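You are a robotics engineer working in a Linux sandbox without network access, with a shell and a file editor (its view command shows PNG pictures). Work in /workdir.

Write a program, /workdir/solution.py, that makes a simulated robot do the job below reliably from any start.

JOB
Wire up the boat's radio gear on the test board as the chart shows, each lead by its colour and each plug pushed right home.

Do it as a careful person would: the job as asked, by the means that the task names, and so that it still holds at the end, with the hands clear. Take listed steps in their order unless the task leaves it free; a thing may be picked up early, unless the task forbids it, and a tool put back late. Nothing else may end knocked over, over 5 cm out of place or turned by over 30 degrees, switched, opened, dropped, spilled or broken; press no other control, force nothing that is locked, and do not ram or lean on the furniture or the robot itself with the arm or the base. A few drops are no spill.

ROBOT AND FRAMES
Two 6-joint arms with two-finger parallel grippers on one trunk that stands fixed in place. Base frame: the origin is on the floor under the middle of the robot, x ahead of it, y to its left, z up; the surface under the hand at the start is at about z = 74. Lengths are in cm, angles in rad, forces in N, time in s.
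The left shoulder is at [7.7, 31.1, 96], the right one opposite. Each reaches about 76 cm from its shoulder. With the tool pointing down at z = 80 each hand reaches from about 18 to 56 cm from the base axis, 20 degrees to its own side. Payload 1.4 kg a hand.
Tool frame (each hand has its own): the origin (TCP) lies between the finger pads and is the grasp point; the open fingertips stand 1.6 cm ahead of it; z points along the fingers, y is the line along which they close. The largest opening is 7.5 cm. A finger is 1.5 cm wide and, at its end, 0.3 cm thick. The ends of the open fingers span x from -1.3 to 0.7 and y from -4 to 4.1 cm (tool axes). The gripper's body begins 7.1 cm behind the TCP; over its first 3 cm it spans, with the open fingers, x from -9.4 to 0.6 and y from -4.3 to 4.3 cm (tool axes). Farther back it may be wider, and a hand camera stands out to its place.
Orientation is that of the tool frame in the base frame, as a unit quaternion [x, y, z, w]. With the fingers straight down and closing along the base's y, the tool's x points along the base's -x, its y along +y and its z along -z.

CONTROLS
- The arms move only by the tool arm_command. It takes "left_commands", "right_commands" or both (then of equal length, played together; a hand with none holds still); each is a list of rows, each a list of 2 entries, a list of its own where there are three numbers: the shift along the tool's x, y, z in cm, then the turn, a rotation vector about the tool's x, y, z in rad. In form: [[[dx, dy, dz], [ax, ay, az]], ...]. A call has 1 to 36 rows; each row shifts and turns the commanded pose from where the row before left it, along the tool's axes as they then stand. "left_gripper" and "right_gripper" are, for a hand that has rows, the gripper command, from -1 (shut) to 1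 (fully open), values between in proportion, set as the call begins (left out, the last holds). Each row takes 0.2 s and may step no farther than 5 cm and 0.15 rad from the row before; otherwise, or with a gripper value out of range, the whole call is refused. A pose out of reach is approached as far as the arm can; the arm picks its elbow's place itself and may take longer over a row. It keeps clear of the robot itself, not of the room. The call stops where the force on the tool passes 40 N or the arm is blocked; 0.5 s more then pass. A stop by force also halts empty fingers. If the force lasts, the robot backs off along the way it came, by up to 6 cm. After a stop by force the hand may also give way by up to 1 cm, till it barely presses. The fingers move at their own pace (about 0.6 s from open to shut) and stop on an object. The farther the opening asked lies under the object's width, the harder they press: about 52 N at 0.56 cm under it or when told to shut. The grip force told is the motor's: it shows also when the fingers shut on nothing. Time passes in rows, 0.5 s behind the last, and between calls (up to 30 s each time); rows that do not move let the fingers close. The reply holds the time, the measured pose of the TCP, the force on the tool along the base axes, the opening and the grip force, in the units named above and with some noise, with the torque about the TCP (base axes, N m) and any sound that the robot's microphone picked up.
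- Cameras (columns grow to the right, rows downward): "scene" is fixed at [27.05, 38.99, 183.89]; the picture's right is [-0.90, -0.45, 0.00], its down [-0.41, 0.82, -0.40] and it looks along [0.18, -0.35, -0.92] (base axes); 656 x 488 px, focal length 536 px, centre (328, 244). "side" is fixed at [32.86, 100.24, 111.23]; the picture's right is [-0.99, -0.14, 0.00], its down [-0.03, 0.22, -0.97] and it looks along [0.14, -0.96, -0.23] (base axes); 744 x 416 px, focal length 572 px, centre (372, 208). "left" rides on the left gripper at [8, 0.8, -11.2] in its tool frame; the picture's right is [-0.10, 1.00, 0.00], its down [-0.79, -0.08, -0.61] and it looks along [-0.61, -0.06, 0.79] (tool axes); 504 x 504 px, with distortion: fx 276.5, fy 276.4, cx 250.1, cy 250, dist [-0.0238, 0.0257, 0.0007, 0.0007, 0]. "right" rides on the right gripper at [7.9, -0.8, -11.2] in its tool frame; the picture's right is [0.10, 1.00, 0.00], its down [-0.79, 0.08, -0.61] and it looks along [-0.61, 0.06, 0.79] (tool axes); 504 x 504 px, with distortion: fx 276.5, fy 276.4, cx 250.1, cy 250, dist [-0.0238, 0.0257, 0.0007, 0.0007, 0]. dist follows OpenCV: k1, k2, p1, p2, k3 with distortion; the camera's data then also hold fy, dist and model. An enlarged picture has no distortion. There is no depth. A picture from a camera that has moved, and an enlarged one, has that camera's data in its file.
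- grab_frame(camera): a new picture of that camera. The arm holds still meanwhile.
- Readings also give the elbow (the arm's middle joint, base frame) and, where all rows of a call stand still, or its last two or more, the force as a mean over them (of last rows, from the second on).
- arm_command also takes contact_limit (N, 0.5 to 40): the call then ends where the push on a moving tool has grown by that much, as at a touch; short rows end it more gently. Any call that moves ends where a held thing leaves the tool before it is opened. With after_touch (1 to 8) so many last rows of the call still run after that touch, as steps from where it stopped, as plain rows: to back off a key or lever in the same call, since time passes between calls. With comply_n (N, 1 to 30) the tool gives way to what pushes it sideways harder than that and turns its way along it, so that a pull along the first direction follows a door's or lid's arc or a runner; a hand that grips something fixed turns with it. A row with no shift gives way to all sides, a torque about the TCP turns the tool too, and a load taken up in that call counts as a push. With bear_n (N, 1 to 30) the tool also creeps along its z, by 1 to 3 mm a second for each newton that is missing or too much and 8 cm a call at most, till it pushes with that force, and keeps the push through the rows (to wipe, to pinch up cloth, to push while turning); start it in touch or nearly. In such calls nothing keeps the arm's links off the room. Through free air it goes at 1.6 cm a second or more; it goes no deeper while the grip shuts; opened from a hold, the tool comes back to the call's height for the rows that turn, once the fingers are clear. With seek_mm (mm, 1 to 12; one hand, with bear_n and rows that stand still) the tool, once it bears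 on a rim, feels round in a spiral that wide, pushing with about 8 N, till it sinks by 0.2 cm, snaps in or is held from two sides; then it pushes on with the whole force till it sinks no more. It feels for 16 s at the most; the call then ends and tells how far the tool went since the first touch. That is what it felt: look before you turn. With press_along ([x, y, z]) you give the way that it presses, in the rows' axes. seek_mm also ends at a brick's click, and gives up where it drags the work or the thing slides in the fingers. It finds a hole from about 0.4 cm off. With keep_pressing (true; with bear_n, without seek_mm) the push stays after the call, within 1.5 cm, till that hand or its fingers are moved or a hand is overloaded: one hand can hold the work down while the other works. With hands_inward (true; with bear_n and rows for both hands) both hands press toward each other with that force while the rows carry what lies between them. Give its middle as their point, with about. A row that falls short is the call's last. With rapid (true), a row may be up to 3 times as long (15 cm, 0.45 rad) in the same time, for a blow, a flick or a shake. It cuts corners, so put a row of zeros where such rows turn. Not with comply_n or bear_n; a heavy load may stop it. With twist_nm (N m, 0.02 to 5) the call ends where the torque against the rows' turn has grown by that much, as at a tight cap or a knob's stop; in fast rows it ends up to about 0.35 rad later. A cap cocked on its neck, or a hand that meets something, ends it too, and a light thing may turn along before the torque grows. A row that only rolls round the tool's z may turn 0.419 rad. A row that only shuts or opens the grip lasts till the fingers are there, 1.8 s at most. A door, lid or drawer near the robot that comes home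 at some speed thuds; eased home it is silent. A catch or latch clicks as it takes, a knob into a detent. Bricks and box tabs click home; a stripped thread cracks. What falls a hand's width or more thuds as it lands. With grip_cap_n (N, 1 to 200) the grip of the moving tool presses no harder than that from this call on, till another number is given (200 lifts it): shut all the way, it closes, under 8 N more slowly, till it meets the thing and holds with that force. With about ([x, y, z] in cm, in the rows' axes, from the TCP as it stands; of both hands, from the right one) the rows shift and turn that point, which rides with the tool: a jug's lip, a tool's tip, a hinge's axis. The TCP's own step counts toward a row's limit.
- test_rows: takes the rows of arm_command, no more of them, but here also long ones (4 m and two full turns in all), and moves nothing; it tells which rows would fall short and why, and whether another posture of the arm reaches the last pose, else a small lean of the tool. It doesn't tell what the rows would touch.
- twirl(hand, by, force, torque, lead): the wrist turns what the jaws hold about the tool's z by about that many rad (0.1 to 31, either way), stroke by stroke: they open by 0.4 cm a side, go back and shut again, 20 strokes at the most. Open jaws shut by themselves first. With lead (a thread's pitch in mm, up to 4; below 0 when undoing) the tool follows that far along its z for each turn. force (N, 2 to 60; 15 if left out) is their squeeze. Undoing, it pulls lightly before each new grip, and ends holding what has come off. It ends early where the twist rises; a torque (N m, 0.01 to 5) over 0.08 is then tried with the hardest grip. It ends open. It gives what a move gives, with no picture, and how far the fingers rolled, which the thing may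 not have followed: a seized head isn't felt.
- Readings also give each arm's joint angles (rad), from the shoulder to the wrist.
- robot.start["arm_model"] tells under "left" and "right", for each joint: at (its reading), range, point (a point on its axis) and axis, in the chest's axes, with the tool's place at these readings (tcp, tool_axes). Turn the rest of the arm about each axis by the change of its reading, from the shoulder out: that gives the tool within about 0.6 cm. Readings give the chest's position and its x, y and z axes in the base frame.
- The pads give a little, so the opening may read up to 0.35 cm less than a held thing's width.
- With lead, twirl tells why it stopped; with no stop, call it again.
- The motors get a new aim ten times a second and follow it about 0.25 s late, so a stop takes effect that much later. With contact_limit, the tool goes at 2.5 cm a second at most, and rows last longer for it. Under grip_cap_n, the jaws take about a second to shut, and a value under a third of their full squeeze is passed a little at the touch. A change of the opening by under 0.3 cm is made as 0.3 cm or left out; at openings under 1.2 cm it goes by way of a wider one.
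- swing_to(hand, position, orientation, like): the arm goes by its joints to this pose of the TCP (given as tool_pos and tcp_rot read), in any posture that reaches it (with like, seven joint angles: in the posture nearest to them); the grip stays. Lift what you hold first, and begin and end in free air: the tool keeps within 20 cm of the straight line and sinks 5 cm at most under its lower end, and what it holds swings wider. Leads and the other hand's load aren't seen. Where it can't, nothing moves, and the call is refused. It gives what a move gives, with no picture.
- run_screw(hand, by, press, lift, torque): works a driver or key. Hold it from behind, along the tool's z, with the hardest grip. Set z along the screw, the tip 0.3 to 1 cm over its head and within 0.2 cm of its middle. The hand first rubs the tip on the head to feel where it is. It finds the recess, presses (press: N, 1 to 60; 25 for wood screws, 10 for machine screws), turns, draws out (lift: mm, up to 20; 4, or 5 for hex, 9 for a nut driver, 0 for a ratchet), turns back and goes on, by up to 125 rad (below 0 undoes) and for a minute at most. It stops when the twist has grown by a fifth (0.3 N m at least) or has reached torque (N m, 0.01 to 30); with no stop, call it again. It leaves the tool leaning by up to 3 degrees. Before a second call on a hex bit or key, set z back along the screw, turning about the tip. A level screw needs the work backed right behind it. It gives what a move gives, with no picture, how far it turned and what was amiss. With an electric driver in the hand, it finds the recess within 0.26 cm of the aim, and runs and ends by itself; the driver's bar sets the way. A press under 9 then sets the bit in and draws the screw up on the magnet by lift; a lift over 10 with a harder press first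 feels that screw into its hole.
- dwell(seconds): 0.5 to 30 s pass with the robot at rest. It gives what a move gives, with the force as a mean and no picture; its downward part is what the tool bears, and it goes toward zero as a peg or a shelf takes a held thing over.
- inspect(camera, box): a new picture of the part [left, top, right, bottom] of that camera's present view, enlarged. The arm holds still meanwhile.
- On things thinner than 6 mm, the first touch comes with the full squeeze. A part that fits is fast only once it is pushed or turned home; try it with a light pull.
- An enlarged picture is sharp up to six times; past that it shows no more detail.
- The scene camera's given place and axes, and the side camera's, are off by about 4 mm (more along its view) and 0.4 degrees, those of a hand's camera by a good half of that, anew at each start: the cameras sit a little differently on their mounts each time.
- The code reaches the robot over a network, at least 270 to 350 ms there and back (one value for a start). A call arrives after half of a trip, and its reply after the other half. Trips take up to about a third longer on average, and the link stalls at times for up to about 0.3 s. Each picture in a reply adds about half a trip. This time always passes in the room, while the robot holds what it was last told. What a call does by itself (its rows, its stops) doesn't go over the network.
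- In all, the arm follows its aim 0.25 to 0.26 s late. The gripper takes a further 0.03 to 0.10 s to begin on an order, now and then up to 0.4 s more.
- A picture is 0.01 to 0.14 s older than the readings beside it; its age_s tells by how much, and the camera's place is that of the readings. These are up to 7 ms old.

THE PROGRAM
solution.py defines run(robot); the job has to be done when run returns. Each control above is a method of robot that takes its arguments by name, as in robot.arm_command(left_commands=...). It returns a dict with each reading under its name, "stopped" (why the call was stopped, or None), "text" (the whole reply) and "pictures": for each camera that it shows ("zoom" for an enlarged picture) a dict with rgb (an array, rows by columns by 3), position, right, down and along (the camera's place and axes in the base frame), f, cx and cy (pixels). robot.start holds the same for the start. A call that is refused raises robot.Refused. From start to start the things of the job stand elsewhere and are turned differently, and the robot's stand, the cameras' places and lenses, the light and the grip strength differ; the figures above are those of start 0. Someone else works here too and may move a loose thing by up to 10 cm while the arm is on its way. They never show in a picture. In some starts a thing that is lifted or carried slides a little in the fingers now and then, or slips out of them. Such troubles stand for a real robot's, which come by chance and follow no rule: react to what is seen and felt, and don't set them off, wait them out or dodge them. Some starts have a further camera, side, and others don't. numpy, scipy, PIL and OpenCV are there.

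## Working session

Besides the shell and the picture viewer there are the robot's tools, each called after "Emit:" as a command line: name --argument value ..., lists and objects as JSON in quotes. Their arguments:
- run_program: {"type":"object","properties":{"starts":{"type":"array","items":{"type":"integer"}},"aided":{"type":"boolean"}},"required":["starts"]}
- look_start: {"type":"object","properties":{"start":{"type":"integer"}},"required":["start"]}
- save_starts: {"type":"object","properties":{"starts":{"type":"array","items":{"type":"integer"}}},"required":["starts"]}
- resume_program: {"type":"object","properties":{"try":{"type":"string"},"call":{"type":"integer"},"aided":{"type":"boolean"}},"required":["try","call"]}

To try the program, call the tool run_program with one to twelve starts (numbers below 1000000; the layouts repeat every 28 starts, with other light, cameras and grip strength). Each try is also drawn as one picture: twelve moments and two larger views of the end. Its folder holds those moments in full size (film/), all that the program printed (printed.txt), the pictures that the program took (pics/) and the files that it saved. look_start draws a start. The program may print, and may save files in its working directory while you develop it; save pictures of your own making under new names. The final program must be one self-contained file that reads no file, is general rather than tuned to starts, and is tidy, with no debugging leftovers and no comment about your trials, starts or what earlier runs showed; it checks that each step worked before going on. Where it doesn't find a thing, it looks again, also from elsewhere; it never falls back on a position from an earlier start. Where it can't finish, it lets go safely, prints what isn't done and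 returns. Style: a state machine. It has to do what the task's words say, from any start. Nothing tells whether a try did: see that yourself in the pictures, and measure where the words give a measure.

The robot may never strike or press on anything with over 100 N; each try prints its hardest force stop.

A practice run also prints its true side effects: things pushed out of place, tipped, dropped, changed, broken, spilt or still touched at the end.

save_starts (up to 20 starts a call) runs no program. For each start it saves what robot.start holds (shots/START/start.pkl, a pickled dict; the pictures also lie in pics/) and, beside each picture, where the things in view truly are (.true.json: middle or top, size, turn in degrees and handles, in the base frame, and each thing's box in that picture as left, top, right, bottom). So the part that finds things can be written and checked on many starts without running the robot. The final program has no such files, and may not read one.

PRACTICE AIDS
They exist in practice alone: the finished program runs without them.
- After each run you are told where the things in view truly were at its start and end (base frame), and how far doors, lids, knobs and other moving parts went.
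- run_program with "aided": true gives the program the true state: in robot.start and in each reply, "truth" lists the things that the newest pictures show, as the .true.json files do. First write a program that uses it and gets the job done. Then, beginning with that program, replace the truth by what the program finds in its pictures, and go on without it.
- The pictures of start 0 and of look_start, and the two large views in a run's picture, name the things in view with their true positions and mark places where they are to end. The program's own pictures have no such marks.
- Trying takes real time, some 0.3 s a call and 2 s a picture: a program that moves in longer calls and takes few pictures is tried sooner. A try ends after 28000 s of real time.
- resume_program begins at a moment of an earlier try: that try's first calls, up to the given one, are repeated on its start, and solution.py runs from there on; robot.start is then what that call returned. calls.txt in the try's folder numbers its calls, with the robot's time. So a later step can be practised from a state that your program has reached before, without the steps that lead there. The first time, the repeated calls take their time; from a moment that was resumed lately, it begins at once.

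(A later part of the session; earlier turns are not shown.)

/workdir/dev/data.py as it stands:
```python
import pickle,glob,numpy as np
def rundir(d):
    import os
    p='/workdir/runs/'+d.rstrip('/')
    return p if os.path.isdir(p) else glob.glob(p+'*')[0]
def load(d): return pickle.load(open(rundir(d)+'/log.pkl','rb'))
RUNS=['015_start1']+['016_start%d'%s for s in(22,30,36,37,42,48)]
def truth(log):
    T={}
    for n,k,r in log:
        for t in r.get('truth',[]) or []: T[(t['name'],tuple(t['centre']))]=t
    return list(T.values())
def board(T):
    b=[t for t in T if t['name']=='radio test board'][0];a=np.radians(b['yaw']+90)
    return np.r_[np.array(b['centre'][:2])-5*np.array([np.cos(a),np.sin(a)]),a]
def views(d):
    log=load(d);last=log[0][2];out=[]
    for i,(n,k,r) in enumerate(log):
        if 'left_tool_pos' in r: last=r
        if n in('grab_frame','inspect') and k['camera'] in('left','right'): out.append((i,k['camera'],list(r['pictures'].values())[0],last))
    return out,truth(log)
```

```bash
cd /workdir; cat src/e_job.py
```

```text
# ---------------------------------------------------------------------------- the job
LOOKOUTS = [(-21, 24, 27), (-21, 15, 29), (-17, 31, 29), (-24, 9, 30)]      # of the left hand
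MOST_ROUNDS = 45
FAIR_COST = 4.0       # a plug that is more awkward to take than this is laid out anew first
PUSH_FORCES = (15, 18, 21, 24, 27)
HOLD_FORCE = 22
MOST_STRAIN = 17.0    # how far the steadying hand may be aimed beyond the board's top
AIM_OFFSETS = [(0, 0.25), (0, 0.5), (0.25, 0.35), (-0.25, 0.35), (0, 0)]   # y and z


class Job:
    """The state machine. Each state is a method that returns the next state."""

    def __init__(self, robot):
        self.rig = Rig(robot)
        self.seated = {}          # socket: colour of the plug that is home in it
        self.survey = None
        self.task = None
        self.carrying = False
        self.hold = None          # the held plug's frame in the hand's
        self.holding = None       # the pose of the hand that steadies the board
        self.socket = None        # where the socket was last sighted
        self.lag = 0.0
        self.misses = 0           # of the held plug
        self.stumbles = 0         # since the last look over the table
        self.blind_looks = 0      # that showed nothing to do, in a row
        self.rounds = 0
        self.partings = 0
        self.origin = None        # where what the hand holds was taken from
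        self.failures = []        # tasks that met a setback
        self.efforts = dict.fromkeys(CHART, 0)    # tasks since a lead's last plug went home

    def run(self, state=None):
        state = state or self.look_over
        while state:
            dev_state(self, state)  # dev
            try:
                state = state()
            except Setback as setback:
                print(f'{state.__name__}: {setback}')
                self.stumbles += 1
                if state == self.take:
                    self.failures.append(self.task)
                state = (None if state == self.finish else
                         self.recover if self.stumbles < 6 else self.finish)
        self.report()

    def report(self):
        missing = [f'{colour} ({sum(socket not in self.seated for socket in sockets)} not home)'
                   for colour, sockets in CHART.items() if not set(sockets) <= set(self.seated)]
        print('Not done: ' + ', '.join(missing) if missing else 'All eight plugs are home.')

    @property
    def arm(self):
        return self.task.grip.arm

    @property
    def helper(self):
        return self.rig.other(self.arm)

    # ------------------------------------------------------------------------ looking
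    def park(self, arm):
        arm.swing(inverse(self.rig.board) @ hand_pose([28, SIDES[arm.side] * 34, 101], 0, rad(15)))

    def view_of_board(self, arm):
        view = arm.look()
        expected = view.tool
        share = fit_board(view, expected, 1) if self.survey else 0
        if share < 0.65:
            view.tool = expected
            search_board(view, 16, 0.35)
            share = fit_board(view, view.tool, 3)
        dev('view', arm.side, share)  # dev
        if share < 0.55:
            raise Setback('the board does not show')
        return view

    def look_over(self):
        """Looks at the board and the table with both hands."""
        rig = self.rig
        x, y, z = LOOKOUTS[(self.blind_looks + max(0, self.stumbles - 1)) % len(LOOKOUTS)]
        for arm in sorted(rig.arms, key=lambda arm: SIDES[arm.side] * arm.pose[1, 3]):
            arm.swing(hand_pose([x, y * SIDES[arm.side], z], 0, rad(15)))
            arm.opening = 0
        rig.play({arm: [arm.aim] * 4 for arm in rig.arms})
        views = [self.view_of_board(arm) for arm in rig.arms]

        def misfit(place):
            skews = [inverse(arm.reading) @ on_table(*place) @ view.tool
                     for arm, view in zip(rig.arms, views)]
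            return np.concatenate([np.r_[(apply(skew, SKEW_PIVOT) - SKEW_PIVOT) / 0.5,
                                         rotation_of(skew) / 0.05] for skew in skews])

        rig.board = on_table(*best_fit(misfit, [*rig.board[:2, 3], 0]))
        for arm, view in zip(rig.arms, views):
            arm.believe(view.tool)
        self.survey = Survey(views, self.seated)
        self.seated, self.stumbles, self.task = dict(self.survey.seated), 0, None
        dev_survey(self)  # dev
        return self.choose

    def choose(self):
        """Picks the next task, lead by lead; a lead that gives trouble waits for the others.
        The long yellow lead is drawn aside first, so that it and the blue one do not get
        under each other's loops."""
        self.rounds += 1
        if len(self.seated) == 2 * len(CHART) or self.rounds > MOST_ROUNDS:
            return self.finish
        if self.partings < 3:
            self.task = Lead(self.survey, self.rig, 'yellow').parting_task()
            if self.task:
                dev_task(self.task)  # dev
                self.partings += 1
                return self.take
        for colour in sorted(CHART, key=lambda colour: self.efforts[colour] // 4):
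            if not set(CHART[colour]) <= set(self.seated):
                self.task = Lead(self.survey, self.rig, colour).next_task(
                    FAIR_COST + 1.5 * self.efforts[colour], self.failures)
                if self.task:
                    dev_task(self.task)  # dev
                    self.efforts[colour] += 1
                    self.blind_looks = 0
                    return self.take
        self.blind_looks += 1
        return self.look_over if self.blind_looks < 2 * len(LOOKOUTS) else self.finish

    # ------------------------------------------------------------------------ taking
    def find_below(self):
        """Where the piece lies that the hand hovers over; its height may be misjudged too."""
        piece = self.task.piece
        view = self.arm.look([piece.centre + UP * 0.8], 6)
        if piece.remainder:
            found = find_cord(view, piece)
            if found:
                return found
            raise Setback(f'the {piece.colour} cord is not where it was')
        offsets, fits = np.arange(-3, 3.1, 0.2), []
        for height in (0, 1.2, -1.2, 2.4):
            places = piece.centre + np.array([[x, y, height] for x in offsets for y in offsets])
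            for found in find_plugs(view, piece.colour, places)[:2]:
                state, share = fit_plug(view, piece.colour, np.r_[found.centre, found.yaw, 0],
                                        np.array([1, 1, 0.5, 0.3, 0.05]))
                if abs(wrap(state[3] - piece.yaw)) < 0.7:
                    fits.append((share, state))
            if fits and max(share for share, _ in fits) > 0.7:
                break
        share, state = max(fits, key=lambda fit: fit[0], default=(0, None))
        dev('hover', share, share and state[:3] - piece.centre, share and np.degrees([wrap(state[3] - piece.yaw), state[4]]))  # dev
        if share < 0.35:
            raise Setback(f'the {piece.colour} plug is not where it was')
        return Plug(piece.colour, state[:3], state[3])

    def take(self):
        arm, grip = self.arm, self.task.grip
        self.park(self.helper)
        goal = grip.onto(self.task.piece)
        arm.swing(lifted(goal, 16))
        arm.opening = grip.opening
        arm.move(lifted(goal, HOVER + 2))
        self.lag = arm.lag_at(lifted(goal, HOVER + 2))
        arm.move(lifted(goal, HOVER), step=1, lag=self.lag)
        self.task.piece = self.find_below()
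        goal = grip.onto(self.task.piece)
        if arm.margin(goal) < 0:
            raise Setback('the hand cannot turn to the plug')
        for run in range(4):
            arm.move(lifted(goal, HOVER), lifted(goal, 1.8), step=1, lag=self.lag)
            self.lag = self.lag + arm.lag_at(lifted(goal, 1.8))
            error = np.linalg.norm((arm.pose - lifted(goal, 1.8))[:3, 3])
            dev('above', arm.pose[:3, 3] - lifted(goal, 1.8)[:3, 3])  # dev
            if error < 0.3 + 0.05 * run:
                break
        if error > 1:
            raise Setback('the hand does not get to the plug')
        for depth in (0.7, 1.3, 1.9)[bool(self.task.piece.remainder):]:
            arm.move(*[lifted(goal, height - depth) for height in (0, 0, 0.4)], step=0.5, lag=self.lag)
            dev('down', arm.pose[:3, 3] - goal[:3, 3], self.rig.reply[arm.side + '_contact_force'])  # dev
            if (arm.pose - goal)[2, 3] > 0.35 - depth:
                break
        try:
            arm.set_opening(0)
        except Stop:
            arm.set_opening(0)
        dev('shut', arm.pose[:3, 3] - goal[:3, 3], arm.width)  # dev
        least, most = (0.05, 0.45) if self.task.piece.remainder else (0.85, 1.3)
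        if arm.width < most:
            self.carrying = True
            self.origin = replace(self.task.piece, yaw=self.task.piece.yaw + grip.twist)
            arm.move(lifted(goal, 4), step=1.5, lag=self.lag)
        if not least < arm.width < most:
            raise Setback(f'the fingers have not got it alone (opening {arm.width} cm)')
        if self.task.spot:
            return self.lay_down
        self.hold = inverse(grip.pose(np.zeros(3), 0))
        if not self.check_hold():
            raise Setback('the plug does not show between the fingers')
        return self.carry

    @property
    def held_ends(self):
        """Where the two ends of the held plug are."""
        return apply(self.arm.pose @ self.hold, [-1.6 * EX, 2.2 * EX])

    def check_hold(self, view=None):
        """Measures how the plug sits in the fingers, and whether it can be plugged so.
        False if the picture does not tell."""
        arm, grip = self.arm, self.task.grip
        if not 0.85 < arm.width < 1.3:
            raise Setback(f'the fingers do not hold the plug alone (opening {arm.width} cm)')
        view = view or arm.look(self.held_ends, 1.2)
        pose, view.tool = view.tool, grip.pose(np.zeros(3), 0)
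        last = view.tool @ self.hold
        start = np.r_[last[:3, 3], np.arctan2(last[1, 0], last[0, 0]), np.arcsin(last[2, 0])]
        state, share = fit_plug(view, self.task.piece.colour, np.zeros(5),
                                np.array([0.6, 0.15, 0.2, 0.08, 0.15]), start, held=True)
        dev('hold', state[:3], np.degrees(state[3:]), share, arm.width)  # dev
        hold, view.tool = inverse(view.tool) @ plug_frame(state), pose
        if share < 0.35:
            return False
        if not (-0.8 < state[0] < 1.0 and -0.15 < state[4] < 0.33):
            raise Setback('the plug sits badly in the fingers')
        self.hold = hold
        return True

    def lay_down(self):
        """Carries what the hand holds to its spot, and lets go of it on the table."""
        arm, task = self.arm, self.task
        poses = route(task.grip, task.piece, task.spot, task.summit)
        if task.summit is not None:  # dev
            arm.move(*poses[:2], step=2.5, rest=5)  # dev
            dev_peek(self)  # dev
            poses = poses[1:]  # dev
        arm.tow(*poses)
        goal, lag = task.grip.pose(task.spot.centre, task.spot.yaw), arm.lag_at(poses[-1])
        arm.move(lifted(goal, 1.5), lifted(goal, -0.8), step=(1.5, 0.5), lag=lag)
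        dev('laid', arm.pose[:3, 3] - goal[:3, 3], arm.width, self.rig.reply[arm.side + '_contact_force'])  # dev
        if np.linalg.norm((arm.pose - goal)[:3, 3]) > 4:
            raise Setback('the hand does not get to the spot')
        arm.set_opening(2.8)
        self.carrying = False
        arm.move(lifted(goal, 3), lifted(goal, 15), step=(1, 3), lag=lag, rest=0)
        return self.look_over

    # ------------------------------------------------------------------------ plugging
    @property
    def pin(self):
        """The tip of the held plug's pin, in the hand's frame."""
        return apply(self.hold, EX * (BODY_LENGTH / 2 + PIN_LENGTH[self.task.piece.colour]))

    def facing(self, point):
        """The hand's pose that has the pin's tip at a point and square to the board."""
        upright = hand_pose(np.zeros(3), 0, self.task.grip.pitch)
        axis = upright[:3, :3] @ self.hold[:3, 0]
        return frame(point) @ turned(np.cross(axis, EX)) @ upright @ frame(-self.pin)

    def carry(self):
        arm = self.arm
        gate = self.facing([-GATE_GAP, self.task.socket, CARRY_HEIGHT])
        high = lifted(arm.pose, CARRY_HEIGHT - apply(arm.pose, self.pin)[2])
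        arm.move(high, frame(EX * min(0, -8 - high[0, 3])) @ high, gate, rest=3)
        return self.sight_board

    def sight_board(self):
        view = self.arm.look()
        share = refit_board(view, 0.5)
        dev('gate', share, view.tool[:3, 3] - self.arm.pose[:3, 3], np.degrees(rotation_of(view.tool @ inverse(self.arm.pose))))  # dev
        if share < 0.35:
            raise Setback('the board is not where it was')
        self.arm.believe(view.tool)
        self.check_hold()
        return self.steady_board

    def steady_board(self):
        """Sets the other hand's shut fingers on the board."""
        helper = self.helper
        self.holding = holding_pose(self.survey, helper, self.task.socket)
        helper.swing(lifted(self.holding, 11))
        helper.move(lifted(self.holding, 4), step=2)
        helper.move(lifted(self.holding, -0.7), step=1, lag=helper.lag_at(lifted(self.holding, 4)))
        dev('holder', apply(helper.pose, FINGER_HEEL) - apply(self.holding, FINGER_HEEL), apply(self.holding, FINGER_HEEL))  # dev
        self.socket, self.lag, self.misses = socket_point(self.task.socket), 0.0, 0
        return self.approach

    def pin_offset(self):
        return apply(self.arm.pose, self.pin) - self.socket

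    def sight_socket(self, span):
        """Measures the plug in the fingers and the socket's ring in one picture."""
        view = self.arm.look([*self.held_ends, self.socket - UP * span, self.socket + UP * span], 1.2 + span / 2)
        self.check_hold(view)
        centre, share = fit_ring(view, search_ring(view, self.socket, span) if span else self.socket)
        dev('ring', centre - socket_point(self.task.socket), share)  # dev
        if share > 0.27:
            self.socket = centre
        return share

    def approach(self):
        """Brings the pin before its socket, so that the ring shows between the fingers."""
        aside = [-RUN_UP_GAP, 0.3 * self.arm.camera_mount[1, 3], -0.1]
        for span, least in ((0.9, 0.5), (0.9, 0.45), (1.4, 0.4), (0.9, 0.3)):
            goal = self.facing(self.socket + aside)
            self.arm.move(frame(-EX * 1.5) @ goal, goal, step=(1.5, 0.5), lag=self.lag)
            self.lag = self.lag + self.arm.lag_at(goal)
            dev('first', self.pin_offset())  # dev
            if self.sight_socket(span) > least:
                return self.line_up
        raise Setback('the socket does not show')

    @property
    def target(self):
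        return self.socket + np.r_[0, AIM_OFFSETS[self.misses]]

    def line_up(self):
        """Runs the pin up to the socket, again and again, until it comes to rest before it."""
        arm, sighted = self.arm, False
        for run in range(10):
            goal = self.facing(self.target - EX * READY_GAP)
            arm.move(frame(EX * (READY_GAP - RUN_UP_GAP)) @ goal, goal, step=(0.7, 0.3), lag=self.lag)
            self.lag = self.lag + arm.lag_at(goal) * (0.9 if run < 2 else 0.6)
            if not sighted and np.linalg.norm((apply(arm.pose, self.pin) - self.target)[1:]) < 0.3:
                self.sight_socket(0)
                sighted = True
            error = apply(arm.pose, self.pin) - self.target
            dev('run', error)  # dev
            if sighted and np.linalg.norm(error[1:]) < 0.12 + 0.015 * run:
                return self.push_home
        raise Setback('the pin does not come to rest before its socket')

    def bearing(self):
        """What to add to the steadying hand's aim so that it bears on the board."""
        helper, heading = self.helper, unit(self.holding[:3, 2] * [1, 1, 0])
        press = helper.push(self.holding, FINGER_HEEL, HOLD_FORCE * (-UP - 0.2 * heading - 0.1 * EX))
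        strain = tool_pose(helper.side, helper.aim + press) - tool_pose(helper.side, helper.aim)
        return press * min(1, MOST_STRAIN / np.linalg.norm(strain[:3, 3]))

    def push_home(self):
        """Pushes, harder each time, while the other hand bears on the board, till it snaps.
        The hand rocks about the pin meanwhile, so that the pin does not jam."""
        arm, helper, colour = self.arm, self.helper, self.task.piece.colour
        tip = self.target + EX * 0.6
        goal = self.facing(tip)
        arm.move(goal, step=0.25, lag=arm.aim - arm.solve(self.facing(self.target - EX * READY_GAP)), rest=0)
        inside, steadying, press, rows = arm.aim, helper.aim, self.bearing(), np.arange(33)
        rocking = np.array([arm.solve(frame(tip) @ turned(rad([0, -3 - 3.5 * np.sin(phase), 2 * np.cos(phase)]))
                                      @ frame(-tip) @ goal) for phase in (rows - 8) * np.pi / 4]) - arm.solve(goal)
        for force in PUSH_FORCES:
            self.rig.heard = ''
            pushes = (rocking + arm.push(goal, self.pin, (EX - 0.1 * UP) * force)) \
                * np.interp(rows, (0, 4, 11, 25, 32), (0, 0.2, 1, 1, 0))[:, None]
            presses = np.outer(np.interp(rows, (0, 7, 26, 32), (0, 1, 1, 0)), press)
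            try:
                self.rig.play({arm: list(inside + pushes), helper: list(steadying + presses)})
            except Stop:
                self.rig.play({arm: [inside], helper: [steadying]})
            dev('push', force, self.pin_offset(), self.rig.heard, apply(helper.pose, FINGER_HEEL) - apply(self.holding, FINGER_HEEL))  # dev
            if 'snap' in self.rig.heard or 'click' in self.rig.heard:
                self.seated[self.task.socket], self.efforts[colour] = colour, 0
                return self.let_go
            depth = self.pin_offset()[0]
            if depth > PIN_LENGTH[colour] + 0.8:
                raise Setback('the board gives way')
            if depth < -0.5:
                sight = self.socket - apply(arm.pose, arm.camera_mount[:3, 3])
                self.socket = self.socket + sight * (depth + 0.2) / sight[0]
            if depth < 0.35:
                break
        self.misses += 1
        if self.misses == len(AIM_OFFSETS):
            raise Setback(f'the {colour} plug does not go home')
        return self.approach

    def let_go(self):
        arm, pose = self.arm, self.arm.pose
        arm.move(pose, lag=self.lag, rest=0)
        arm.set_opening(2.6)
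        self.carrying = False
        arm.move(frame([-0.6, 0, 3]) @ pose, frame([-4, 0, 15]) @ pose, step=(1, 3), lag=self.lag,
                 rest=0)
        self.helper.move(lifted(self.holding, 11), rest=0)
        self.holding = None
        return self.look_over

    # ------------------------------------------------------------------------ setbacks
    def back_off(self, arm, height):
        """Draws a hand back from the board's face, and lifts it."""
        pose = arm.pose
        if -7 < pose[0, 3] < 0.5 and abs(pose[1, 3]) < 27 and pose[2, 3] < SOCKET_HEIGHT + 3:
            pose = frame(EX * (-7 - pose[0, 3])) @ pose
        arm.move(pose, lifted(pose, max(0, height - pose[2, 3])), step=(1, 2.5))

    def recover(self):
        """Brings the hands clear; what a hand still holds is laid down in the open."""
        task = self.task
        self.carrying = self.carrying and self.arm.width > 0.05 and self.stumbles < 4
        if self.carrying:
            self.back_off(self.arm, 6)
        elif task:
            self.arm.set_opening(2.8)
            self.back_off(self.arm, 16)
        if self.holding is not None:
            self.holding = None
            self.back_off(self.helper, 18)
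        if not self.carrying:
            return self.look_over
        grip = replace(task.grip, twist=0.0)
        held = self.arm.pose @ inverse(grip.pose(np.zeros(3), 0))
        piece = Plug(task.piece.colour, np.r_[held[:2, 3], BODY_RADIUS],
                     np.arctan2(held[1, 0], held[0, 0]))
        lead = Lead(self.survey, self.rig, piece.colour)
        plan = not task.spot and lead.laying_task(piece, grip, lead.mate(task.piece))
        spot = plan.spot if plan else piece if task.spot is self.origin else self.origin
        self.task = Task(piece, grip, 0, spot=spot)
        dev_task(self.task)  # dev
        return self.lay_down

    def finish(self):
        for arm in self.rig.arms:
            if arm.width > 0.1:
                arm.set_opening(2.8)
            self.back_off(arm, 16)
            self.park(arm)


def run(robot):
    Job(robot).run()
```

```bash
cd /workdir; cat src/c_arms.py; cat dev/wrap.py; cat dev/plan1.py
```

```text
# ---------------------------------------------------------------------------- the arms
class Setback(Exception):
    """A step did not work; the job lets go, looks again and goes on."""


class Stop(Setback):
    """The robot ended a move because it met too much force."""


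class Arm:
    """One arm. Poses are in the board's frame and corrected for the error of the readings."""

    def __init__(self, rig, side):
        self.rig, self.side = rig, side
        self.skew = np.eye(4)                 # from the hand as read to the hand as it is
        self.aim = self.joints
        self.opening = FULL_OPENING
        self.white = None
        self.camera_shifts = [np.zeros(3)]    # estimates of the camera's place on its mount
        self.camera_mount = inverse(self.reading) @ self.camera_of(rig.reply['pictures'][side])
        self.lens = rig.reply['pictures'][side]

    @staticmethod
    def camera_of(picture):
        return frame(picture['position'],
                     np.stack([picture['right'], picture['down'], picture['along']], 1))

    @property
    def joints(self):
        return np.delete(np.array(self.rig.reply[self.side + '_joint angles'], float), 2)

    @property
    def reading(self):
        return frame(self.rig.reply[self.side + '_tool_pos'],
                     Rotation.from_quat(self.rig.reply[self.side + '_tcp_rot']).as_matrix())

    @property
    def pose(self):
        return inverse(self.rig.board) @ self.reading @ self.skew

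    @property
    def width(self):
        return self.rig.reply[self.side + '_grip_width']

    def solve(self, pose):
        return joints_for(self.side, self.rig.board @ pose @ inverse(self.skew))

    def margin(self, *poses):
        """The least room of the joints in these poses, and of the camera before the stand."""
        margins = []
        for pose in poses:
            camera = (self.rig.board @ pose @ inverse(self.skew) @ self.camera_mount)[::2, 3]
            margins += [joint_margin(self.solve(pose)),
                        (np.linalg.norm((camera - STAND_CORNER).clip(0)) - 3.8) / 10]
        return min(margins)

    def lag_at(self, pose):
        """What to add to the aim to make up for falling short of this pose."""
        return np.clip(self.solve(pose) - joints_for(self.side, self.reading), -0.1, 0.1)

    def push(self, pose, tool_point, force):
        return deflection(self.side, self.solve(pose), tool_point, self.rig.board[:3, :3] @ force)

    def swing(self, pose):
        """Goes by the joints through free air."""
        joints = np.clip(self.solve(pose), JOINT_MIN + 0.03, JOINT_MAX - 0.03)
        goal = tool_pose(self.side, joints)
        self.rig.call('swing_to', hand=self.side, position=goal[:3, 3].tolist(),
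                      orientation=Rotation.from_matrix(goal[:3, :3]).as_quat().tolist(),
                      like=np.insert(joints, 2, 0).tolist())
        self.aim = joints

    def track(self, poses, step=3.0, lag=0.0):
        """Aims, row by row, along straight lines from the present aim through the poses;
        step is the rows' length, for all lines or for each."""
        last = inverse(self.rig.board) @ tool_pose(self.side, self.aim - lag) @ self.skew
        aims = []
        for pose, length in zip(poses, np.broadcast_to(step, len(poses))):
            move = inverse(last) @ pose
            count = int(max(np.linalg.norm(move[:3, 3]), np.linalg.norm(rotation_of(move)) * 25)
                        / length) + 1
            aims += [np.clip(self.solve(between(last, pose, (row + 1) / count)) + lag,
                             JOINT_MIN + 0.01, JOINT_MAX - 0.01) for row in range(count)]
            last = pose
        return aims

    def move(self, *poses, step=3.0, lag=0.0, rest=2):
        aims = self.track(poses, step, lag)
        self.rig.play({self: aims + aims[-1:] * rest})

    def tow(self, *poses):
        """Moves in short legs, and no farther once something holds the hand back."""
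        aims = self.track(poses, 2.2)
        for first in range(0, len(aims), 3):
            self.rig.play({self: aims[first:first + 3]})
            lag = np.linalg.norm((tool_pose(self.side, self.aim) - self.reading)[:3, 3])
            dev('tow', lag)  # dev
            if lag > 3.5:
                self.aim = self.joints
                raise Setback('the lead is caught')

    def set_opening(self, opening):
        self.opening = opening
        self.rig.play({self: [self.aim] * 4})

    def look(self, points=None, radius=None):
        """A picture from the hand's camera: all of it, or what lies round these points."""
        if points is None:
            picture = self.rig.call('grab_frame', camera=self.side)['pictures'][self.side]
        else:
            local = apply(inverse(self.pose @ self.camera_mount), points)
            scales = self.lens['f'] / local[:, 2:].clip(1)
            low, high = ((local[:, :2] - radius) * scales).min(0), ((local[:, :2] + radius) * scales).max(0)
            half, size = min(max(high - low) / 2, 240), np.array(self.lens['rgb'].shape[1::-1])
            middle = np.clip([self.lens['cx'], self.lens['cy']] + (low + high) / 2, half, size - half)
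            box = np.r_[middle - half, middle + half].round().astype(int).tolist()
            picture = self.rig.call('inspect', camera=self.side, box=box)['pictures']['zoom']
        if self.white is None:
            self.white = table_shade(picture['rgb'])
        mount = inverse(self.reading) @ self.camera_of(picture)
        view = View(picture, mount, self.pose, self.width, self.white)
        shift = camera_shift(view) if points is not None and self.width > 2 else None
        dev('camera shift', shift) if self.width > 2 else 0  # dev
        if shift is not None and np.linalg.norm(shift) < 0.55:
            self.camera_shifts.append(shift)
        view.mount = frame(np.median(self.camera_shifts, 0)) @ mount
        return view

    def believe(self, pose):
        """Takes the hand to be at this pose."""
        self.skew = inverse(self.reading) @ self.rig.board @ pose


class Rig:
    """The robot: its newest readings, both arms, and where the board stands before it."""

    def __init__(self, robot):
        self.robot, self.reply = robot, robot.start
        self.heard = ''
        self.board = on_table(50, -5, 0)      # a first guess, to aim the cameras by
        self.arms = [Arm(self, side) for side in SIDES]

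    def other(self, arm):
        return self.arms[arm is self.arms[0]]

    def call(self, control, **arguments):
        try:
            reply = getattr(self.robot, control)(**arguments)
        except self.robot.Refused as refusal:
            raise Setback(f'{control} was refused: {refusal}') from refusal
        self.heard += str(reply.get('heard') or '')
        if 'left_tool_pos' in reply:
            self.reply = reply
        if reply.get('stopped'):
            for arm in self.arms:
                arm.aim = arm.joints
            raise Stop(f'{control} stopped: {reply["stopped"]}')
        return reply

    def play(self, tracks):
        """Plays equally long lists of joint aims, one for each moving arm."""
        rows = {arm: [] for arm in tracks}
        poses = {arm: [tool_pose(arm.side, aim) for aim in [arm.aim] + aims]
                 for arm, aims in tracks.items()}
        for index in range(len(next(iter(tracks.values())))):
            pairs = {arm: path[index:index + 2] for arm, path in poses.items()}
            moves = [inverse(start) @ end for start, end in pairs.values()]
            count = int(max(max(np.linalg.norm(move[:3, 3]) / 4.8,
                                np.linalg.norm(rotation_of(move)) / 0.145) for move in moves)) + 1
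            for (arm, pair), part in product(pairs.items(), range(count)):
                move = inverse(between(*pair, part / count)) @ between(*pair, (part + 1) / count)
                rows[arm].append([move[:3, 3].tolist(), rotation_of(move).tolist()])
        for arm, aims in tracks.items():
            arm.aim = aims[-1]
        for first in range(0, len(next(iter(rows.values()))), 36):
            arguments = {}
            for arm in tracks:
                arguments[arm.side + '_commands'] = rows[arm][first:first + 36]
                arguments[arm.side + '_gripper'] = 2 * arm.opening / FULL_OPENING - 1
            self.call('arm_command', **arguments)




# ======================= dev only =======================
import pickle as _pk, time as _tm, traceback as _tb
np.set_printoptions(precision=2, suppress=True, linewidth=220)
_LOG = []; _OUT = open('dev.txt', 'w'); _T0 = _tm.time(); _NS = [0]
class _P(_pk.Pickler):
    def persistent_id(s, o): return o.__name__ if isinstance(o, type) and globals().get(o.__name__) is o and o.__module__ == __name__ else None
    def reducer_override(s, o):
        if type(o).__module__ == __name__ and not isinstance(o, type): return object.__new__, (type(o),), o.__dict__
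        return NotImplemented
class U(_pk.Unpickler):
    def persistent_load(s, n): return globals()[n]
def dev(*a):
    print(len(_LOG), *[('%.2f' % x if isinstance(x, (float, np.floating)) else x) for x in a], file=_OUT, flush=True)
def dev_state(job, state):
    dev('==', state.__name__, 'real %.0f' % (_tm.time() - _T0), 't', job.rig.reply.get('time_s'))
    if state.__name__ in ('look_over', 'choose', 'line_up'):
        r = job.rig.robot; job.rig.robot = None; sv = job.survey
        if state.__name__ == 'look_over' and sv: job.survey = True
        if state.__name__ == 'look_over' or DEV_FULL: _P(open('state%d.pkl' % len(_LOG), 'wb')).dump((job, state.__name__))
        job.rig.robot = r; job.survey = sv
def dev_survey(job):
    from PIL import Image
    Image.fromarray(draw_survey(job.survey)).save('map%02d.png' % _NS[0]); _NS[0] += 1
    b = job.rig.board
    dev('board', b[:2, 3], np.degrees(rotation_of(b)[2]), 'skews', *[np.r_[a.skew[:3, 3], np.degrees(rotation_of(a.skew))] for a in job.rig.arms])
    dev('plugs', *['%s(%.1f,%.1f,%.0f|%.2f)' % (p.colour[0], *p.centre[:2], np.degrees(p.yaw), p.score) for p in job.survey.plugs], 'seated', list(job.seated))
def dev_task(t):
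    g = t.grip
    dev('TASK', t.piece.colour, t.piece.centre[:2], np.degrees(t.piece.yaw).round(), g.arm.side, np.degrees([g.pitch, g.roll, g.twist]), g.backward, g.opening, 'cost', t.cost, 'socket', t.socket, t.spot and ('spot', t.spot.centre[:2], round(np.degrees(t.spot.yaw))), t.summit, t.piece.remainder or None)
def dev_peek(job):
    if not DEV_PEEK: return
    for c in ('scene', 'side'):
        if c in job.rig.robot.start['pictures']:
            r = job.rig.robot.grab_frame(camera=c)
            dev('peek', *['%s%s%.0f' % (t['name'][0], apply(inverse(job.rig.board), t['centre']), t['yaw'] + 90) for t in r.get('truth', []) if t['name'] == job.task.piece.colour + ' plug'])
class _Robot:
    def __init__(s, r): s.r = r; s.start = r.start; s.Refused = r.Refused
    def __getattr__(s, n):
        def f(**k):
            try: r = getattr(s.r, n)(**k)
            except s.Refused as e: dev('REFUSED', n, e); raise
            _LOG.append((n, k, dict(r)))
            if r.get('stopped'): dev('STOPPED', n, r['stopped'])
            if r.get('heard'): dev('heard', r['heard'])
            return r
        return f
_print = print
def print(*a, **k):
    if 'file' in k or str(a[0])[:8] in ('All eigh', 'Not done'): _print(*a, **k)
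    if 'file' not in k: _print(len(_LOG), '!!', *a, file=_OUT, flush=True)
MOST_ROUNDS = min(MOST_ROUNDS, 20)
def run(robot):
    r = _Robot(robot)
    try:
        if DEV_RESUME:
            job, st = U(open(DEV_RESUME, 'rb')).load(); job.rig.robot = r
            for k, v in vars(Job.__new__(Job)).items(): job.__dict__.setdefault(k, v)
            job.run(getattr(job, st))
        else: Job(r).run()
    except Exception: dev(_tb.format_exc()); _print(_tb.format_exc()[-600:])
    dev('END real %.0f' % (_tm.time() - _T0))
    _pk.dump([('start', {}, dict(robot.start))] + _LOG, open('log.pkl', 'wb'))
"""plan on the surveys stored in the first exploratory runs"""
import sys,time,types;sys.path.insert(0,'/workdir/dev')
from replay import *
from data import *
G=current();G['dev']=lambda *a:None;globals().update({k:v for k,v in G.items() if not k.startswith('__')})
def rd(r,h): return frame(r[h+'_tool_pos'],Rotation.from_quat(r[h+'_tcp_rot']).as_matrix())
def cam(p): return frame(p['position'],np.stack([p['right'],p['down'],p['along']],1))
def show(t):
    if not t: return None
    g=t.grip;return '%s %s %.0f %s %s back=%d op %.1f cost %.1f sock %s'%(t.piece.colour,t.piece.centre[:2],np.degrees(t.piece.yaw),g.arm.side,np.degrees([g.pitch,g.roll,g.twist]),g.backward,g.opening,t.cost,t.socket)+(' spot %s %.0f summit %s'%(t.spot.centre[:2],np.degrees(t.spot.yaw),t.summit) if t.spot else '')
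ims=[]
for d in RUNS[:6]:
    V,T=views(d);S=load(d)[0][2];vs=[]
    for i,h,pic,r in V[:3]:
        tool=rd(r,h);mount=inverse(rd(S,h))@cam(S['pictures'][h]);B0=on_table(49,-5,0)
        v=View(pic,mount,inverse(B0)@tool,r[h+'_grip_width'],table_shade(pic['rgb']))
        search_board(v,16,.3);s=fit_board(v,v.tool,3);vs.append(v)
    sv=Survey(vs,{});print(d,board(T),[(p.colour[0],round(p.score,2)) for p in sv.plugs]);im=draw_survey(sv)
    rig=Rig(types.SimpleNamespace(start=S));rig.board=on_table(*board(T))
    P=lambda p:tuple(int(a) for a in (539-(p[1]-MAP_ORIGIN[1])/CELL,279-(p[0]-MAP_ORIGIN[0])/CELL))
    for c in ('yellow','blue'):
        t0=time.time();L=Lead(sv,rig,c);t=L.parting_task() if c=='yellow' else L.next_task(4,[]);print('  ',show(t),'%.1fs'%(time.time()-t0))
        if L.plugs:
            for q in sv.trace_cord(min(L.plugs,key=lambda p:p.centre[0]),32): cv2.circle(im,P(q),1,(255,255,255),-1)
        if t and t.spot: cv2.arrowedLine(im,P(t.spot.tail),P(t.spot.centre+2.5*direction(t.spot.yaw)),(0,160,0) if c=='green' else (200,0,0),2,tipLength=.3)
    ims.append(im)
from PIL import Image
Image.fromarray(np.vstack([np.hstack(ims[i:i+3]) for i in(0,3)])).save('/workdir/v/t.png')
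```

```bash
cd /workdir; sed -n 1,330p src/b_vision.py
```

```text
# ---------------------------------------------------------------------------- pictures
def sample(image, pixels, border=cv2.BORDER_REPLICATE):
    """The image at rows of (column, row) positions."""
    pixels = pixels.astype(np.float32)
    return cv2.remap(image, pixels[..., 0], pixels[..., 1], cv2.INTER_LINEAR, borderMode=border)


def raw_shades(rgb):
    levels = np.log(cv2.GaussianBlur(rgb.astype(np.float32), (0, 0), 0.6) + 6)
    red, green, blue = np.moveaxis(levels, -1, 0)
    return np.stack([levels.mean(-1), red - green, blue - green], -1)


def table_shade(rgb):
    """The commonest bright colour in the part of the picture that the hand leaves free."""
    shades = raw_shades(rgb)[:len(rgb) * 2 // 5:2, ::2].reshape(-1, 3)
    shades = shades[shades[:, 0] > np.percentile(shades[:, 0], 85) - 0.5]
    shade = np.median(shades, 0)
    for spread in (0.15, 0.08, 0.05):
        shade = np.median(shades[np.linalg.norm((shades - shade)[:, 1:], axis=1) < spread], 0)
    return shade


class View:
    """A hand camera's picture, without distortion and colour cast. `tool` places the hand,
    and so the camera, in the frame that the view is asked about."""

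    def __init__(self, picture, mount, tool, opening, white):
        rgb, self.focal = picture['rgb'], picture['f']
        self.centre = np.array([picture['cx'], picture['cy']]) - 0.5
        if np.any(picture.get('dist')):
            lens = np.array([[self.focal, 0, self.centre[0]],
                             [0, picture.get('fy', self.focal), self.centre[1]], [0, 0, 1]])
            plain = lens.copy()
            plain[1, 1] = self.focal
            maps = cv2.initUndistortRectifyMap(lens, np.array(picture['dist']), None, plain,
                                               rgb.shape[1::-1], cv2.CV_32FC1)
            rgb = cv2.remap(rgb, *maps, cv2.INTER_LINEAR, borderMode=cv2.BORDER_REPLICATE)
        self.rgb = cv2.GaussianBlur(rgb.astype(np.float32), (0, 0), 0.7)
        self.shades = raw_shades(rgb) - white.astype(np.float32)
        upper = self.shades[:len(rgb) * 2 // 5]
        plain = upper[np.linalg.norm(upper[..., 1:], axis=-1) < 0.1, 0]
        self.shades[..., 0] -= (np.percentile(plain, 65) if len(plain) > upper[..., 0].size / 5
                                else np.percentile(self.shades[..., 0], 90))
        self.mount, self.tool, self.opening = mount, tool, opening

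    @property
    def eye(self):
        return apply(self.tool, self.mount[:3, 3])

    def project(self, points):
        camera = self.tool @ self.mount
        local = (points - camera[:3, 3]) @ camera[:3, :3]
        return self.centre + self.focal * local[..., :2] / np.maximum(local[..., 2:], 0.1)

    def rays(self, pixels):
        flat = (pixels - self.centre) / self.focal
        ahead = np.ones(flat.shape[:-1] + (1,))
        return np.concatenate([flat, ahead], -1) @ (self.tool @ self.mount)[:3, :3].T

    def scale_at(self, points):
        """Pixels per cm."""
        return self.focal / np.linalg.norm(points - self.eye, axis=-1)

    def unhidden(self):
        """1 where the hand does not hide the room."""
        mask = np.ones(self.shades.shape[:2], np.float32)
        parts = [[[x, y, z] for x in (-9.4, 0.8) for y in (-6.5, 6.5) for z in (-6.8, -16)]]
        for sign, pair in product((1, -1), zip(FINGER_SECTIONS, FINGER_SECTIONS[1:])):
            parts.append([[x, sign * (self.opening / 2 + y), z + 0.35] for z, front, thick in pair
                          for x in (front, 0.8) for y in (-0.25, thick + 0.25)])
        for corners in parts:
            outline = np.clip(self.project(apply(self.tool, corners)), -4000, 4000)
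            cv2.fillConvexPoly(mask, cv2.convexHull(outline.astype(np.int32)), 0)
        return mask

    def lead_mask(self, colour):
        """From 0 to 1, how much each pixel has a lead's colour."""
        own = np.array(LEAD_SHADES[colour], np.float32)
        along = self.shades[..., 1:] @ own / (own @ own)
        aside = abs(self.shades[..., 1:] @ np.array([-own[1], own[0]])) / (own @ own)
        return np.clip(2.2 * (along - aside) - 0.35, 0, 1)


# ---------------------------------------------------------------------------- the board
def cast(origin, rays):
    """For each ray: the row of BOARD_SHADES that it meets, and after how many ray lengths."""
    slope = 1 / np.where(abs(rays) < 1e-9, 1e-9, rays)[..., None, :]
    low, high = (BOARD_BOXES[:, :3] - origin) * slope, (BOARD_BOXES[:, 3:] - origin) * slope
    entries = np.minimum(low, high)
    near, far = entries.max(-1), np.maximum(low, high).min(-1)
    lengths = np.where((near < far) & (near > 0), near, np.inf)
    box, length = lengths.argmin(-1), lengths.min(-1)
    top = np.take_along_axis(entries.argmax(-1), box[..., None], -1)[..., 0] == 2
    return np.where(np.isfinite(length), box + len(BOARD_BOXES) * top, -1), length


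def board_edges():
    """Points along the edges of the board's boxes, and the edges' directions."""
    points, tangents = [], []
    for box, axis in product(BOARD_BOXES, range(3)):
        first, second = [other for other in range(3) if other != axis]
        run = np.arange(box[axis] + 0.4, box[axis + 3] - 0.3, 0.8 if axis == 1 else 0.45)
        for a, b in product(box[first::3], box[second::3]):
            edge = np.empty((len(run), 3))
            edge[:, axis], edge[:, first], edge[:, second] = run, a, b
            points.append(edge)
            tangents.append(np.tile(np.eye(3)[axis], (len(run), 1)))
    return np.vstack(points), np.vstack(tangents)


EDGE_POINTS, EDGE_TANGENTS = board_edges()


def search_board(view, span, swing):
    """Shifts and turns the view over the table to where the modules' colours fit best."""
    patches = {-1: [[-2.5, y, 0] for y in range(-26, 27, 2)],
               0: [[0, y, 1.2] for y in range(-26, 27)]}
    for index, box in enumerate(BOARD_BOXES[1:], 1):
        across = np.arange(box[1] + 0.5, box[4])
        patches[index] = [[0, y, z] for y in across for z in (2.7, box[5] - 0.5)]
        patches[index + len(BOARD_BOXES)] = [[x, y, box[5]] for y in across for x in (0.5, 3.8, 6)]
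    small, free = view.shades[::2, ::2], view.unhidden()[::2, ::2]
    likeness = {row: free * (np.exp(-(((small - BOARD_SHADES[row]) * SHADE_WEIGHTS) ** 2).sum(-1)
                                    / 0.06) - 0.25) for row in patches}
    shifts = np.array([[x, y, 0] for x in np.arange(-span, span + 0.1, 0.6)
                       for y in np.arange(-span, span + 0.1, 0.6)])
    best, board = -np.inf, np.eye(4)
    for yaw in np.arange(-swing, swing + 0.01, 0.035):
        scores = sum(sample(cv2.GaussianBlur(likeness[row].astype(np.float32), (0, 0), 1),
                            view.project(shifts[:, None] + apply(turned(UP * yaw), points)) / 2,
                            cv2.BORDER_CONSTANT).sum(1) for row, points in patches.items())
        if scores.max() > best:
            best, board = scores.max(), frame(shifts[scores.argmax()]) @ turned(UP * yaw)
    view.tool = inverse(board) @ view.tool


def locate_steps(profiles, half):
    """In each row of values: where they fall most between neighbouring windows, counted
    from the row's middle, and by how much."""
    sums = np.cumsum(np.pad(profiles, ((0, 0), (1, 0))), 1)
    falls = (2 * sums[:, half:-half] - sums[:, :-2 * half] - sums[:, 2 * half:]) / half
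    nearness = 1 - 0.25 * np.linspace(-1, 1, falls.shape[1]) ** 2
    at = (falls * nearness).argmax(1).clip(1, falls.shape[1] - 2)
    before, peak, after = (falls[np.arange(len(at)), at + step] for step in (-1, 0, 1))
    fraction = np.clip((before - after) / np.minimum(2 * (before - 2 * peak + after), -1e-6), -1, 1)
    return at + fraction - (falls.shape[1] - 1) / 2, peak


def match_board_edges(view, free, reach):
    """The board's visible edge points, where the picture has them, their normals there,
    and which of them were found."""
    pixels = view.project(EDGE_POINTS)
    normals = unit(view.project(EDGE_POINTS + 0.05 * EDGE_TANGENTS) - pixels)[:, ::-1] * [1, -1]
    back, fore = (cast(view.eye, view.rays(pixels + step * normals))[0] for step in (-1.5, 1.5))
    shown = ((back != fore) & (cast(view.eye, EDGE_POINTS - view.eye)[1] > 0.99)
             & (sample(free, pixels[None], cv2.BORDER_CONSTANT)[0] > 0.99))
    points, pixels, normals = EDGE_POINTS[shown], pixels[shown], normals[shown]
    if len(points) == 0:
        return points, pixels, normals, np.zeros(0, bool)
    base = BOARD_SHADES[fore[shown]] * SHADE_WEIGHTS
    contrast = BOARD_SHADES[back[shown]] * SHADE_WEIGHTS - base
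    scale = view.scale_at(points)
    window = max(0.25, 3.2 / np.median(scale))
    spacing = (reach + window) * scale / 30
    lines = pixels[:, None] + np.outer(spacing, np.arange(-30, 31))[..., None] * normals[:, None]
    shades = sample(view.shades, lines) * SHADE_WEIGHTS - base[:, None]
    profiles = (shades * contrast[:, None]).sum(-1) / (contrast ** 2).sum(-1)[:, None]
    offsets, falls = locate_steps(profiles.clip(-0.5, 1.5), round(30 * window / (reach + window)))
    return points, pixels + (offsets * spacing)[:, None] * normals, normals, falls > 0.3


def fit_board(view, expected, slack):
    """Moves the view until the board's edges fit; returns the share that do. The hand is
    thought to be near `expected`, give or take `slack` for the board's place on the table."""
    spread = np.array([0.05 + slack / 50, 0.04, 0.04, 0.6 + slack, 0.6 + slack, 0.45])
    pivot, free = apply(expected, SKEW_PIVOT), view.unhidden()

    def place(state):
        view.tool = (frame(pivot + state[3:]) @ turned(UP * state[0]) @ turned([*state[1:3], 0])
                     @ frame(-pivot) @ expected)

    def errors():
        return ((view.project(points) - pixels) * normals).sum(1)

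    def residuals(state):
        place(state)
        return np.r_[0.6 * robust(errors() / tolerance)[found], state / spread]

    turn = rotation_of(view.tool @ inverse(expected))
    state = np.r_[turn[2], turn[:2], apply(view.tool, SKEW_PIVOT) - pivot]
    for reach in (1.3, 0.9, 0.6, 0.4, 0.25):
        points, pixels, normals, found = match_board_edges(view, free, reach)
        if found.sum() < 30:
            return 0.0
        tolerance = np.maximum(0.8, reach * view.scale_at(points) / 4)
        state = best_fit(residuals, state, spread.clip(0, 1))
        place(state)
    return (found & (abs(errors()) < np.maximum(1.2, 0.1 * view.scale_at(points)))).mean()


def refit_board(view, slack):
    """The best of fit_board from several starts round where the hand is thought to be."""
    expected, fits = view.tool, []
    for x, y, yaw in np.vstack([np.zeros(3), np.diag([1, 1.2, 0.06]), -np.diag([1, 1.2, 0.06])]):
        view.tool = (frame(expected[:3, 3] + [x, y, 0]) @ turned(UP * yaw)
                     @ frame(-expected[:3, 3]) @ expected)
        fits.append((fit_board(view, expected, slack), view.tool))
    dev('refit', np.array([share for share, _ in fits]))  # dev
    share, view.tool = max(fits, key=lambda fit: fit[0])
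    return share


# ---------------------------------------------------------------------------- the table
CELL = 0.2
MAP_ORIGIN = np.array([-34.0, -54.0])
MAP_POINTS = np.moveaxis(np.mgrid[:280, :540], 0, -1) * CELL + MAP_ORIGIN


def cells_of(points):
    cells = np.round((np.asarray(points)[..., :2] - MAP_ORIGIN) / CELL).astype(int)
    return tuple(np.moveaxis(cells.clip(0, np.array(MAP_POINTS.shape[:2]) - 1), -1, 0))


def look_up(chart, points):
    """A map of the table at the points' x and y."""
    return chart[cells_of(points)]


@dataclass
class Plug:
    """A plug, or a piece of its cord that stands in for it."""
    colour: str
    centre: np.ndarray        # of its body
    yaw: float                # where its pin points
    score: float = 0.0
    remainder: float = 0.0    # of a piece of cord: how far ahead of it the plug is

    @property
    def tail(self):
        """Where the cord comes out."""
        return self.centre - (BODY_LENGTH / 2 + RELIEF_LENGTH) * direction(self.yaw)


def seated_plug(colour, socket):
    return Plug(colour, np.array([-BODY_LENGTH / 2, socket, SOCKET_HEIGHT]), 0.0)


def plug_template():
    """Points about a lying plug's centre with weights: for its body and cord, against
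    anything of its colour beside and before them."""
    groups = [(1.0, product(np.linspace(-1.1, 1.1, 7), (-0.4, 0, 0.4))),
              (0.3, product((-1.9, -2.3, -2.7, -3.1), (0,))),
              (-0.6, product((-1, 0, 1), (-1.25, -1, 1, 1.25))),
              (-0.5, product((2.3, 2.7, 3.1), (-0.3, 0, 0.3))),
              (-0.3, product((-2.4, -2.9), (-0.8, 0.8)))]
    points, weights = [], []
    for weight, group in groups:
        group = [[x, y, 0] for x, y in group]
        points += group
        weights += [weight / len(group)] * len(group)
    return np.array(points), np.array(weights)


TEMPLATE_POINTS, TEMPLATE_WEIGHTS = plug_template()


def find_plugs(view, colour, places):
    """The plugs of a colour that lie at any of these places, the likeliest first. Other
    cords may run across them."""
    own = view.lead_mask(colour) * view.unhidden()
    others = np.max([view.lead_mask(other) for other in CHART if other != colour], 0)
    covered = np.clip(own + 0.75 * cv2.dilate(others, np.ones((3, 3))) * view.unhidden(), 0, 1)

    def at(mask, points):
        return sample(mask, view.project(points), cv2.BORDER_CONSTANT)

    disc = np.array([0.4 * direction(yaw) for yaw in np.arange(6) * np.pi / 3] + [np.zeros(3)])
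    places = places[np.concatenate([at(covered, part[None])[0] for part in
                                    np.array_split(places, len(places) // 30000 + 1)]) > 0.3]
    if len(places):
        around = places[:30000, None] + disc
        places = places[:30000][(at(covered, around).mean(1) > 0.6) & (at(own, around).mean(1) > 0.1)]
    if not len(places):
        return []
    yaws, wanted = rad(np.arange(-180, 180, 6)), TEMPLATE_WEIGHTS.clip(0)
    scores = np.zeros((len(yaws), len(places)))
    for row, yaw in zip(scores, yaws):
        points = places[:, None] + apply(turned(UP * yaw), TEMPLATE_POINTS)
        shown = at(own, points)
        row += at(covered, points) @ wanted + shown @ (TEMPLATE_WEIGHTS - wanted)
        row *= shown @ wanted > 0.6
    plugs = []
    while scores.max() > 0.95:
        turn, place = np.unravel_index(scores.argmax(), scores.shape)
        plugs.append(Plug(colour, places[place], yaws[turn], scores.max()))
        scores[:, np.linalg.norm(places - places[place], axis=1) < 2.8] = 0
    return plugs


def find_cord(view, piece):
    """The stretch of cord nearest to where this one is expected; None if there is none."""
    mask = view.lead_mask(piece.colour) * view.unhidden()
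    offsets, turns = np.arange(-2.5, 2.51, 0.05), np.arange(-0.5, 0.51, 0.05)
    centres = piece.centre + np.outer(offsets, direction(piece.yaw + np.pi / 2))
    scores = np.array([sample(mask, view.project(
        centres[:, None] - UP * (BODY_RADIUS - CORD_RADIUS)
        + np.outer(np.linspace(-1.5, 1.5, 15), direction(piece.yaw + turn))),
        cv2.BORDER_CONSTANT).mean(1) for turn in turns])
    scores = ndimage.gaussian_filter(scores, 1.5) - 0.04 * abs(offsets)
    turn, offset = np.unravel_index(scores.argmax(), scores.shape)
    if scores.max() > 0.4:
        return replace(piece, centre=centres[offset], yaw=piece.yaw + turns[turn])


def map_points(height):
    return np.dstack([MAP_POINTS, np.full(MAP_POINTS.shape[:2], height)])


def distance_to(region):
    """Signed distance of each cell of the map from a region."""
    if not region.any():
        return np.full(region.shape, 99.0)
    outside, inside = (cv2.distanceTransform(part.astype(np.uint8), cv2.DIST_L2, 5)
                       for part in (~region, region))
    return (outside - inside) * CELL


def without_thin_parts(region, radius):
    return distance_to(distance_to(region) < -radius) < radius
```

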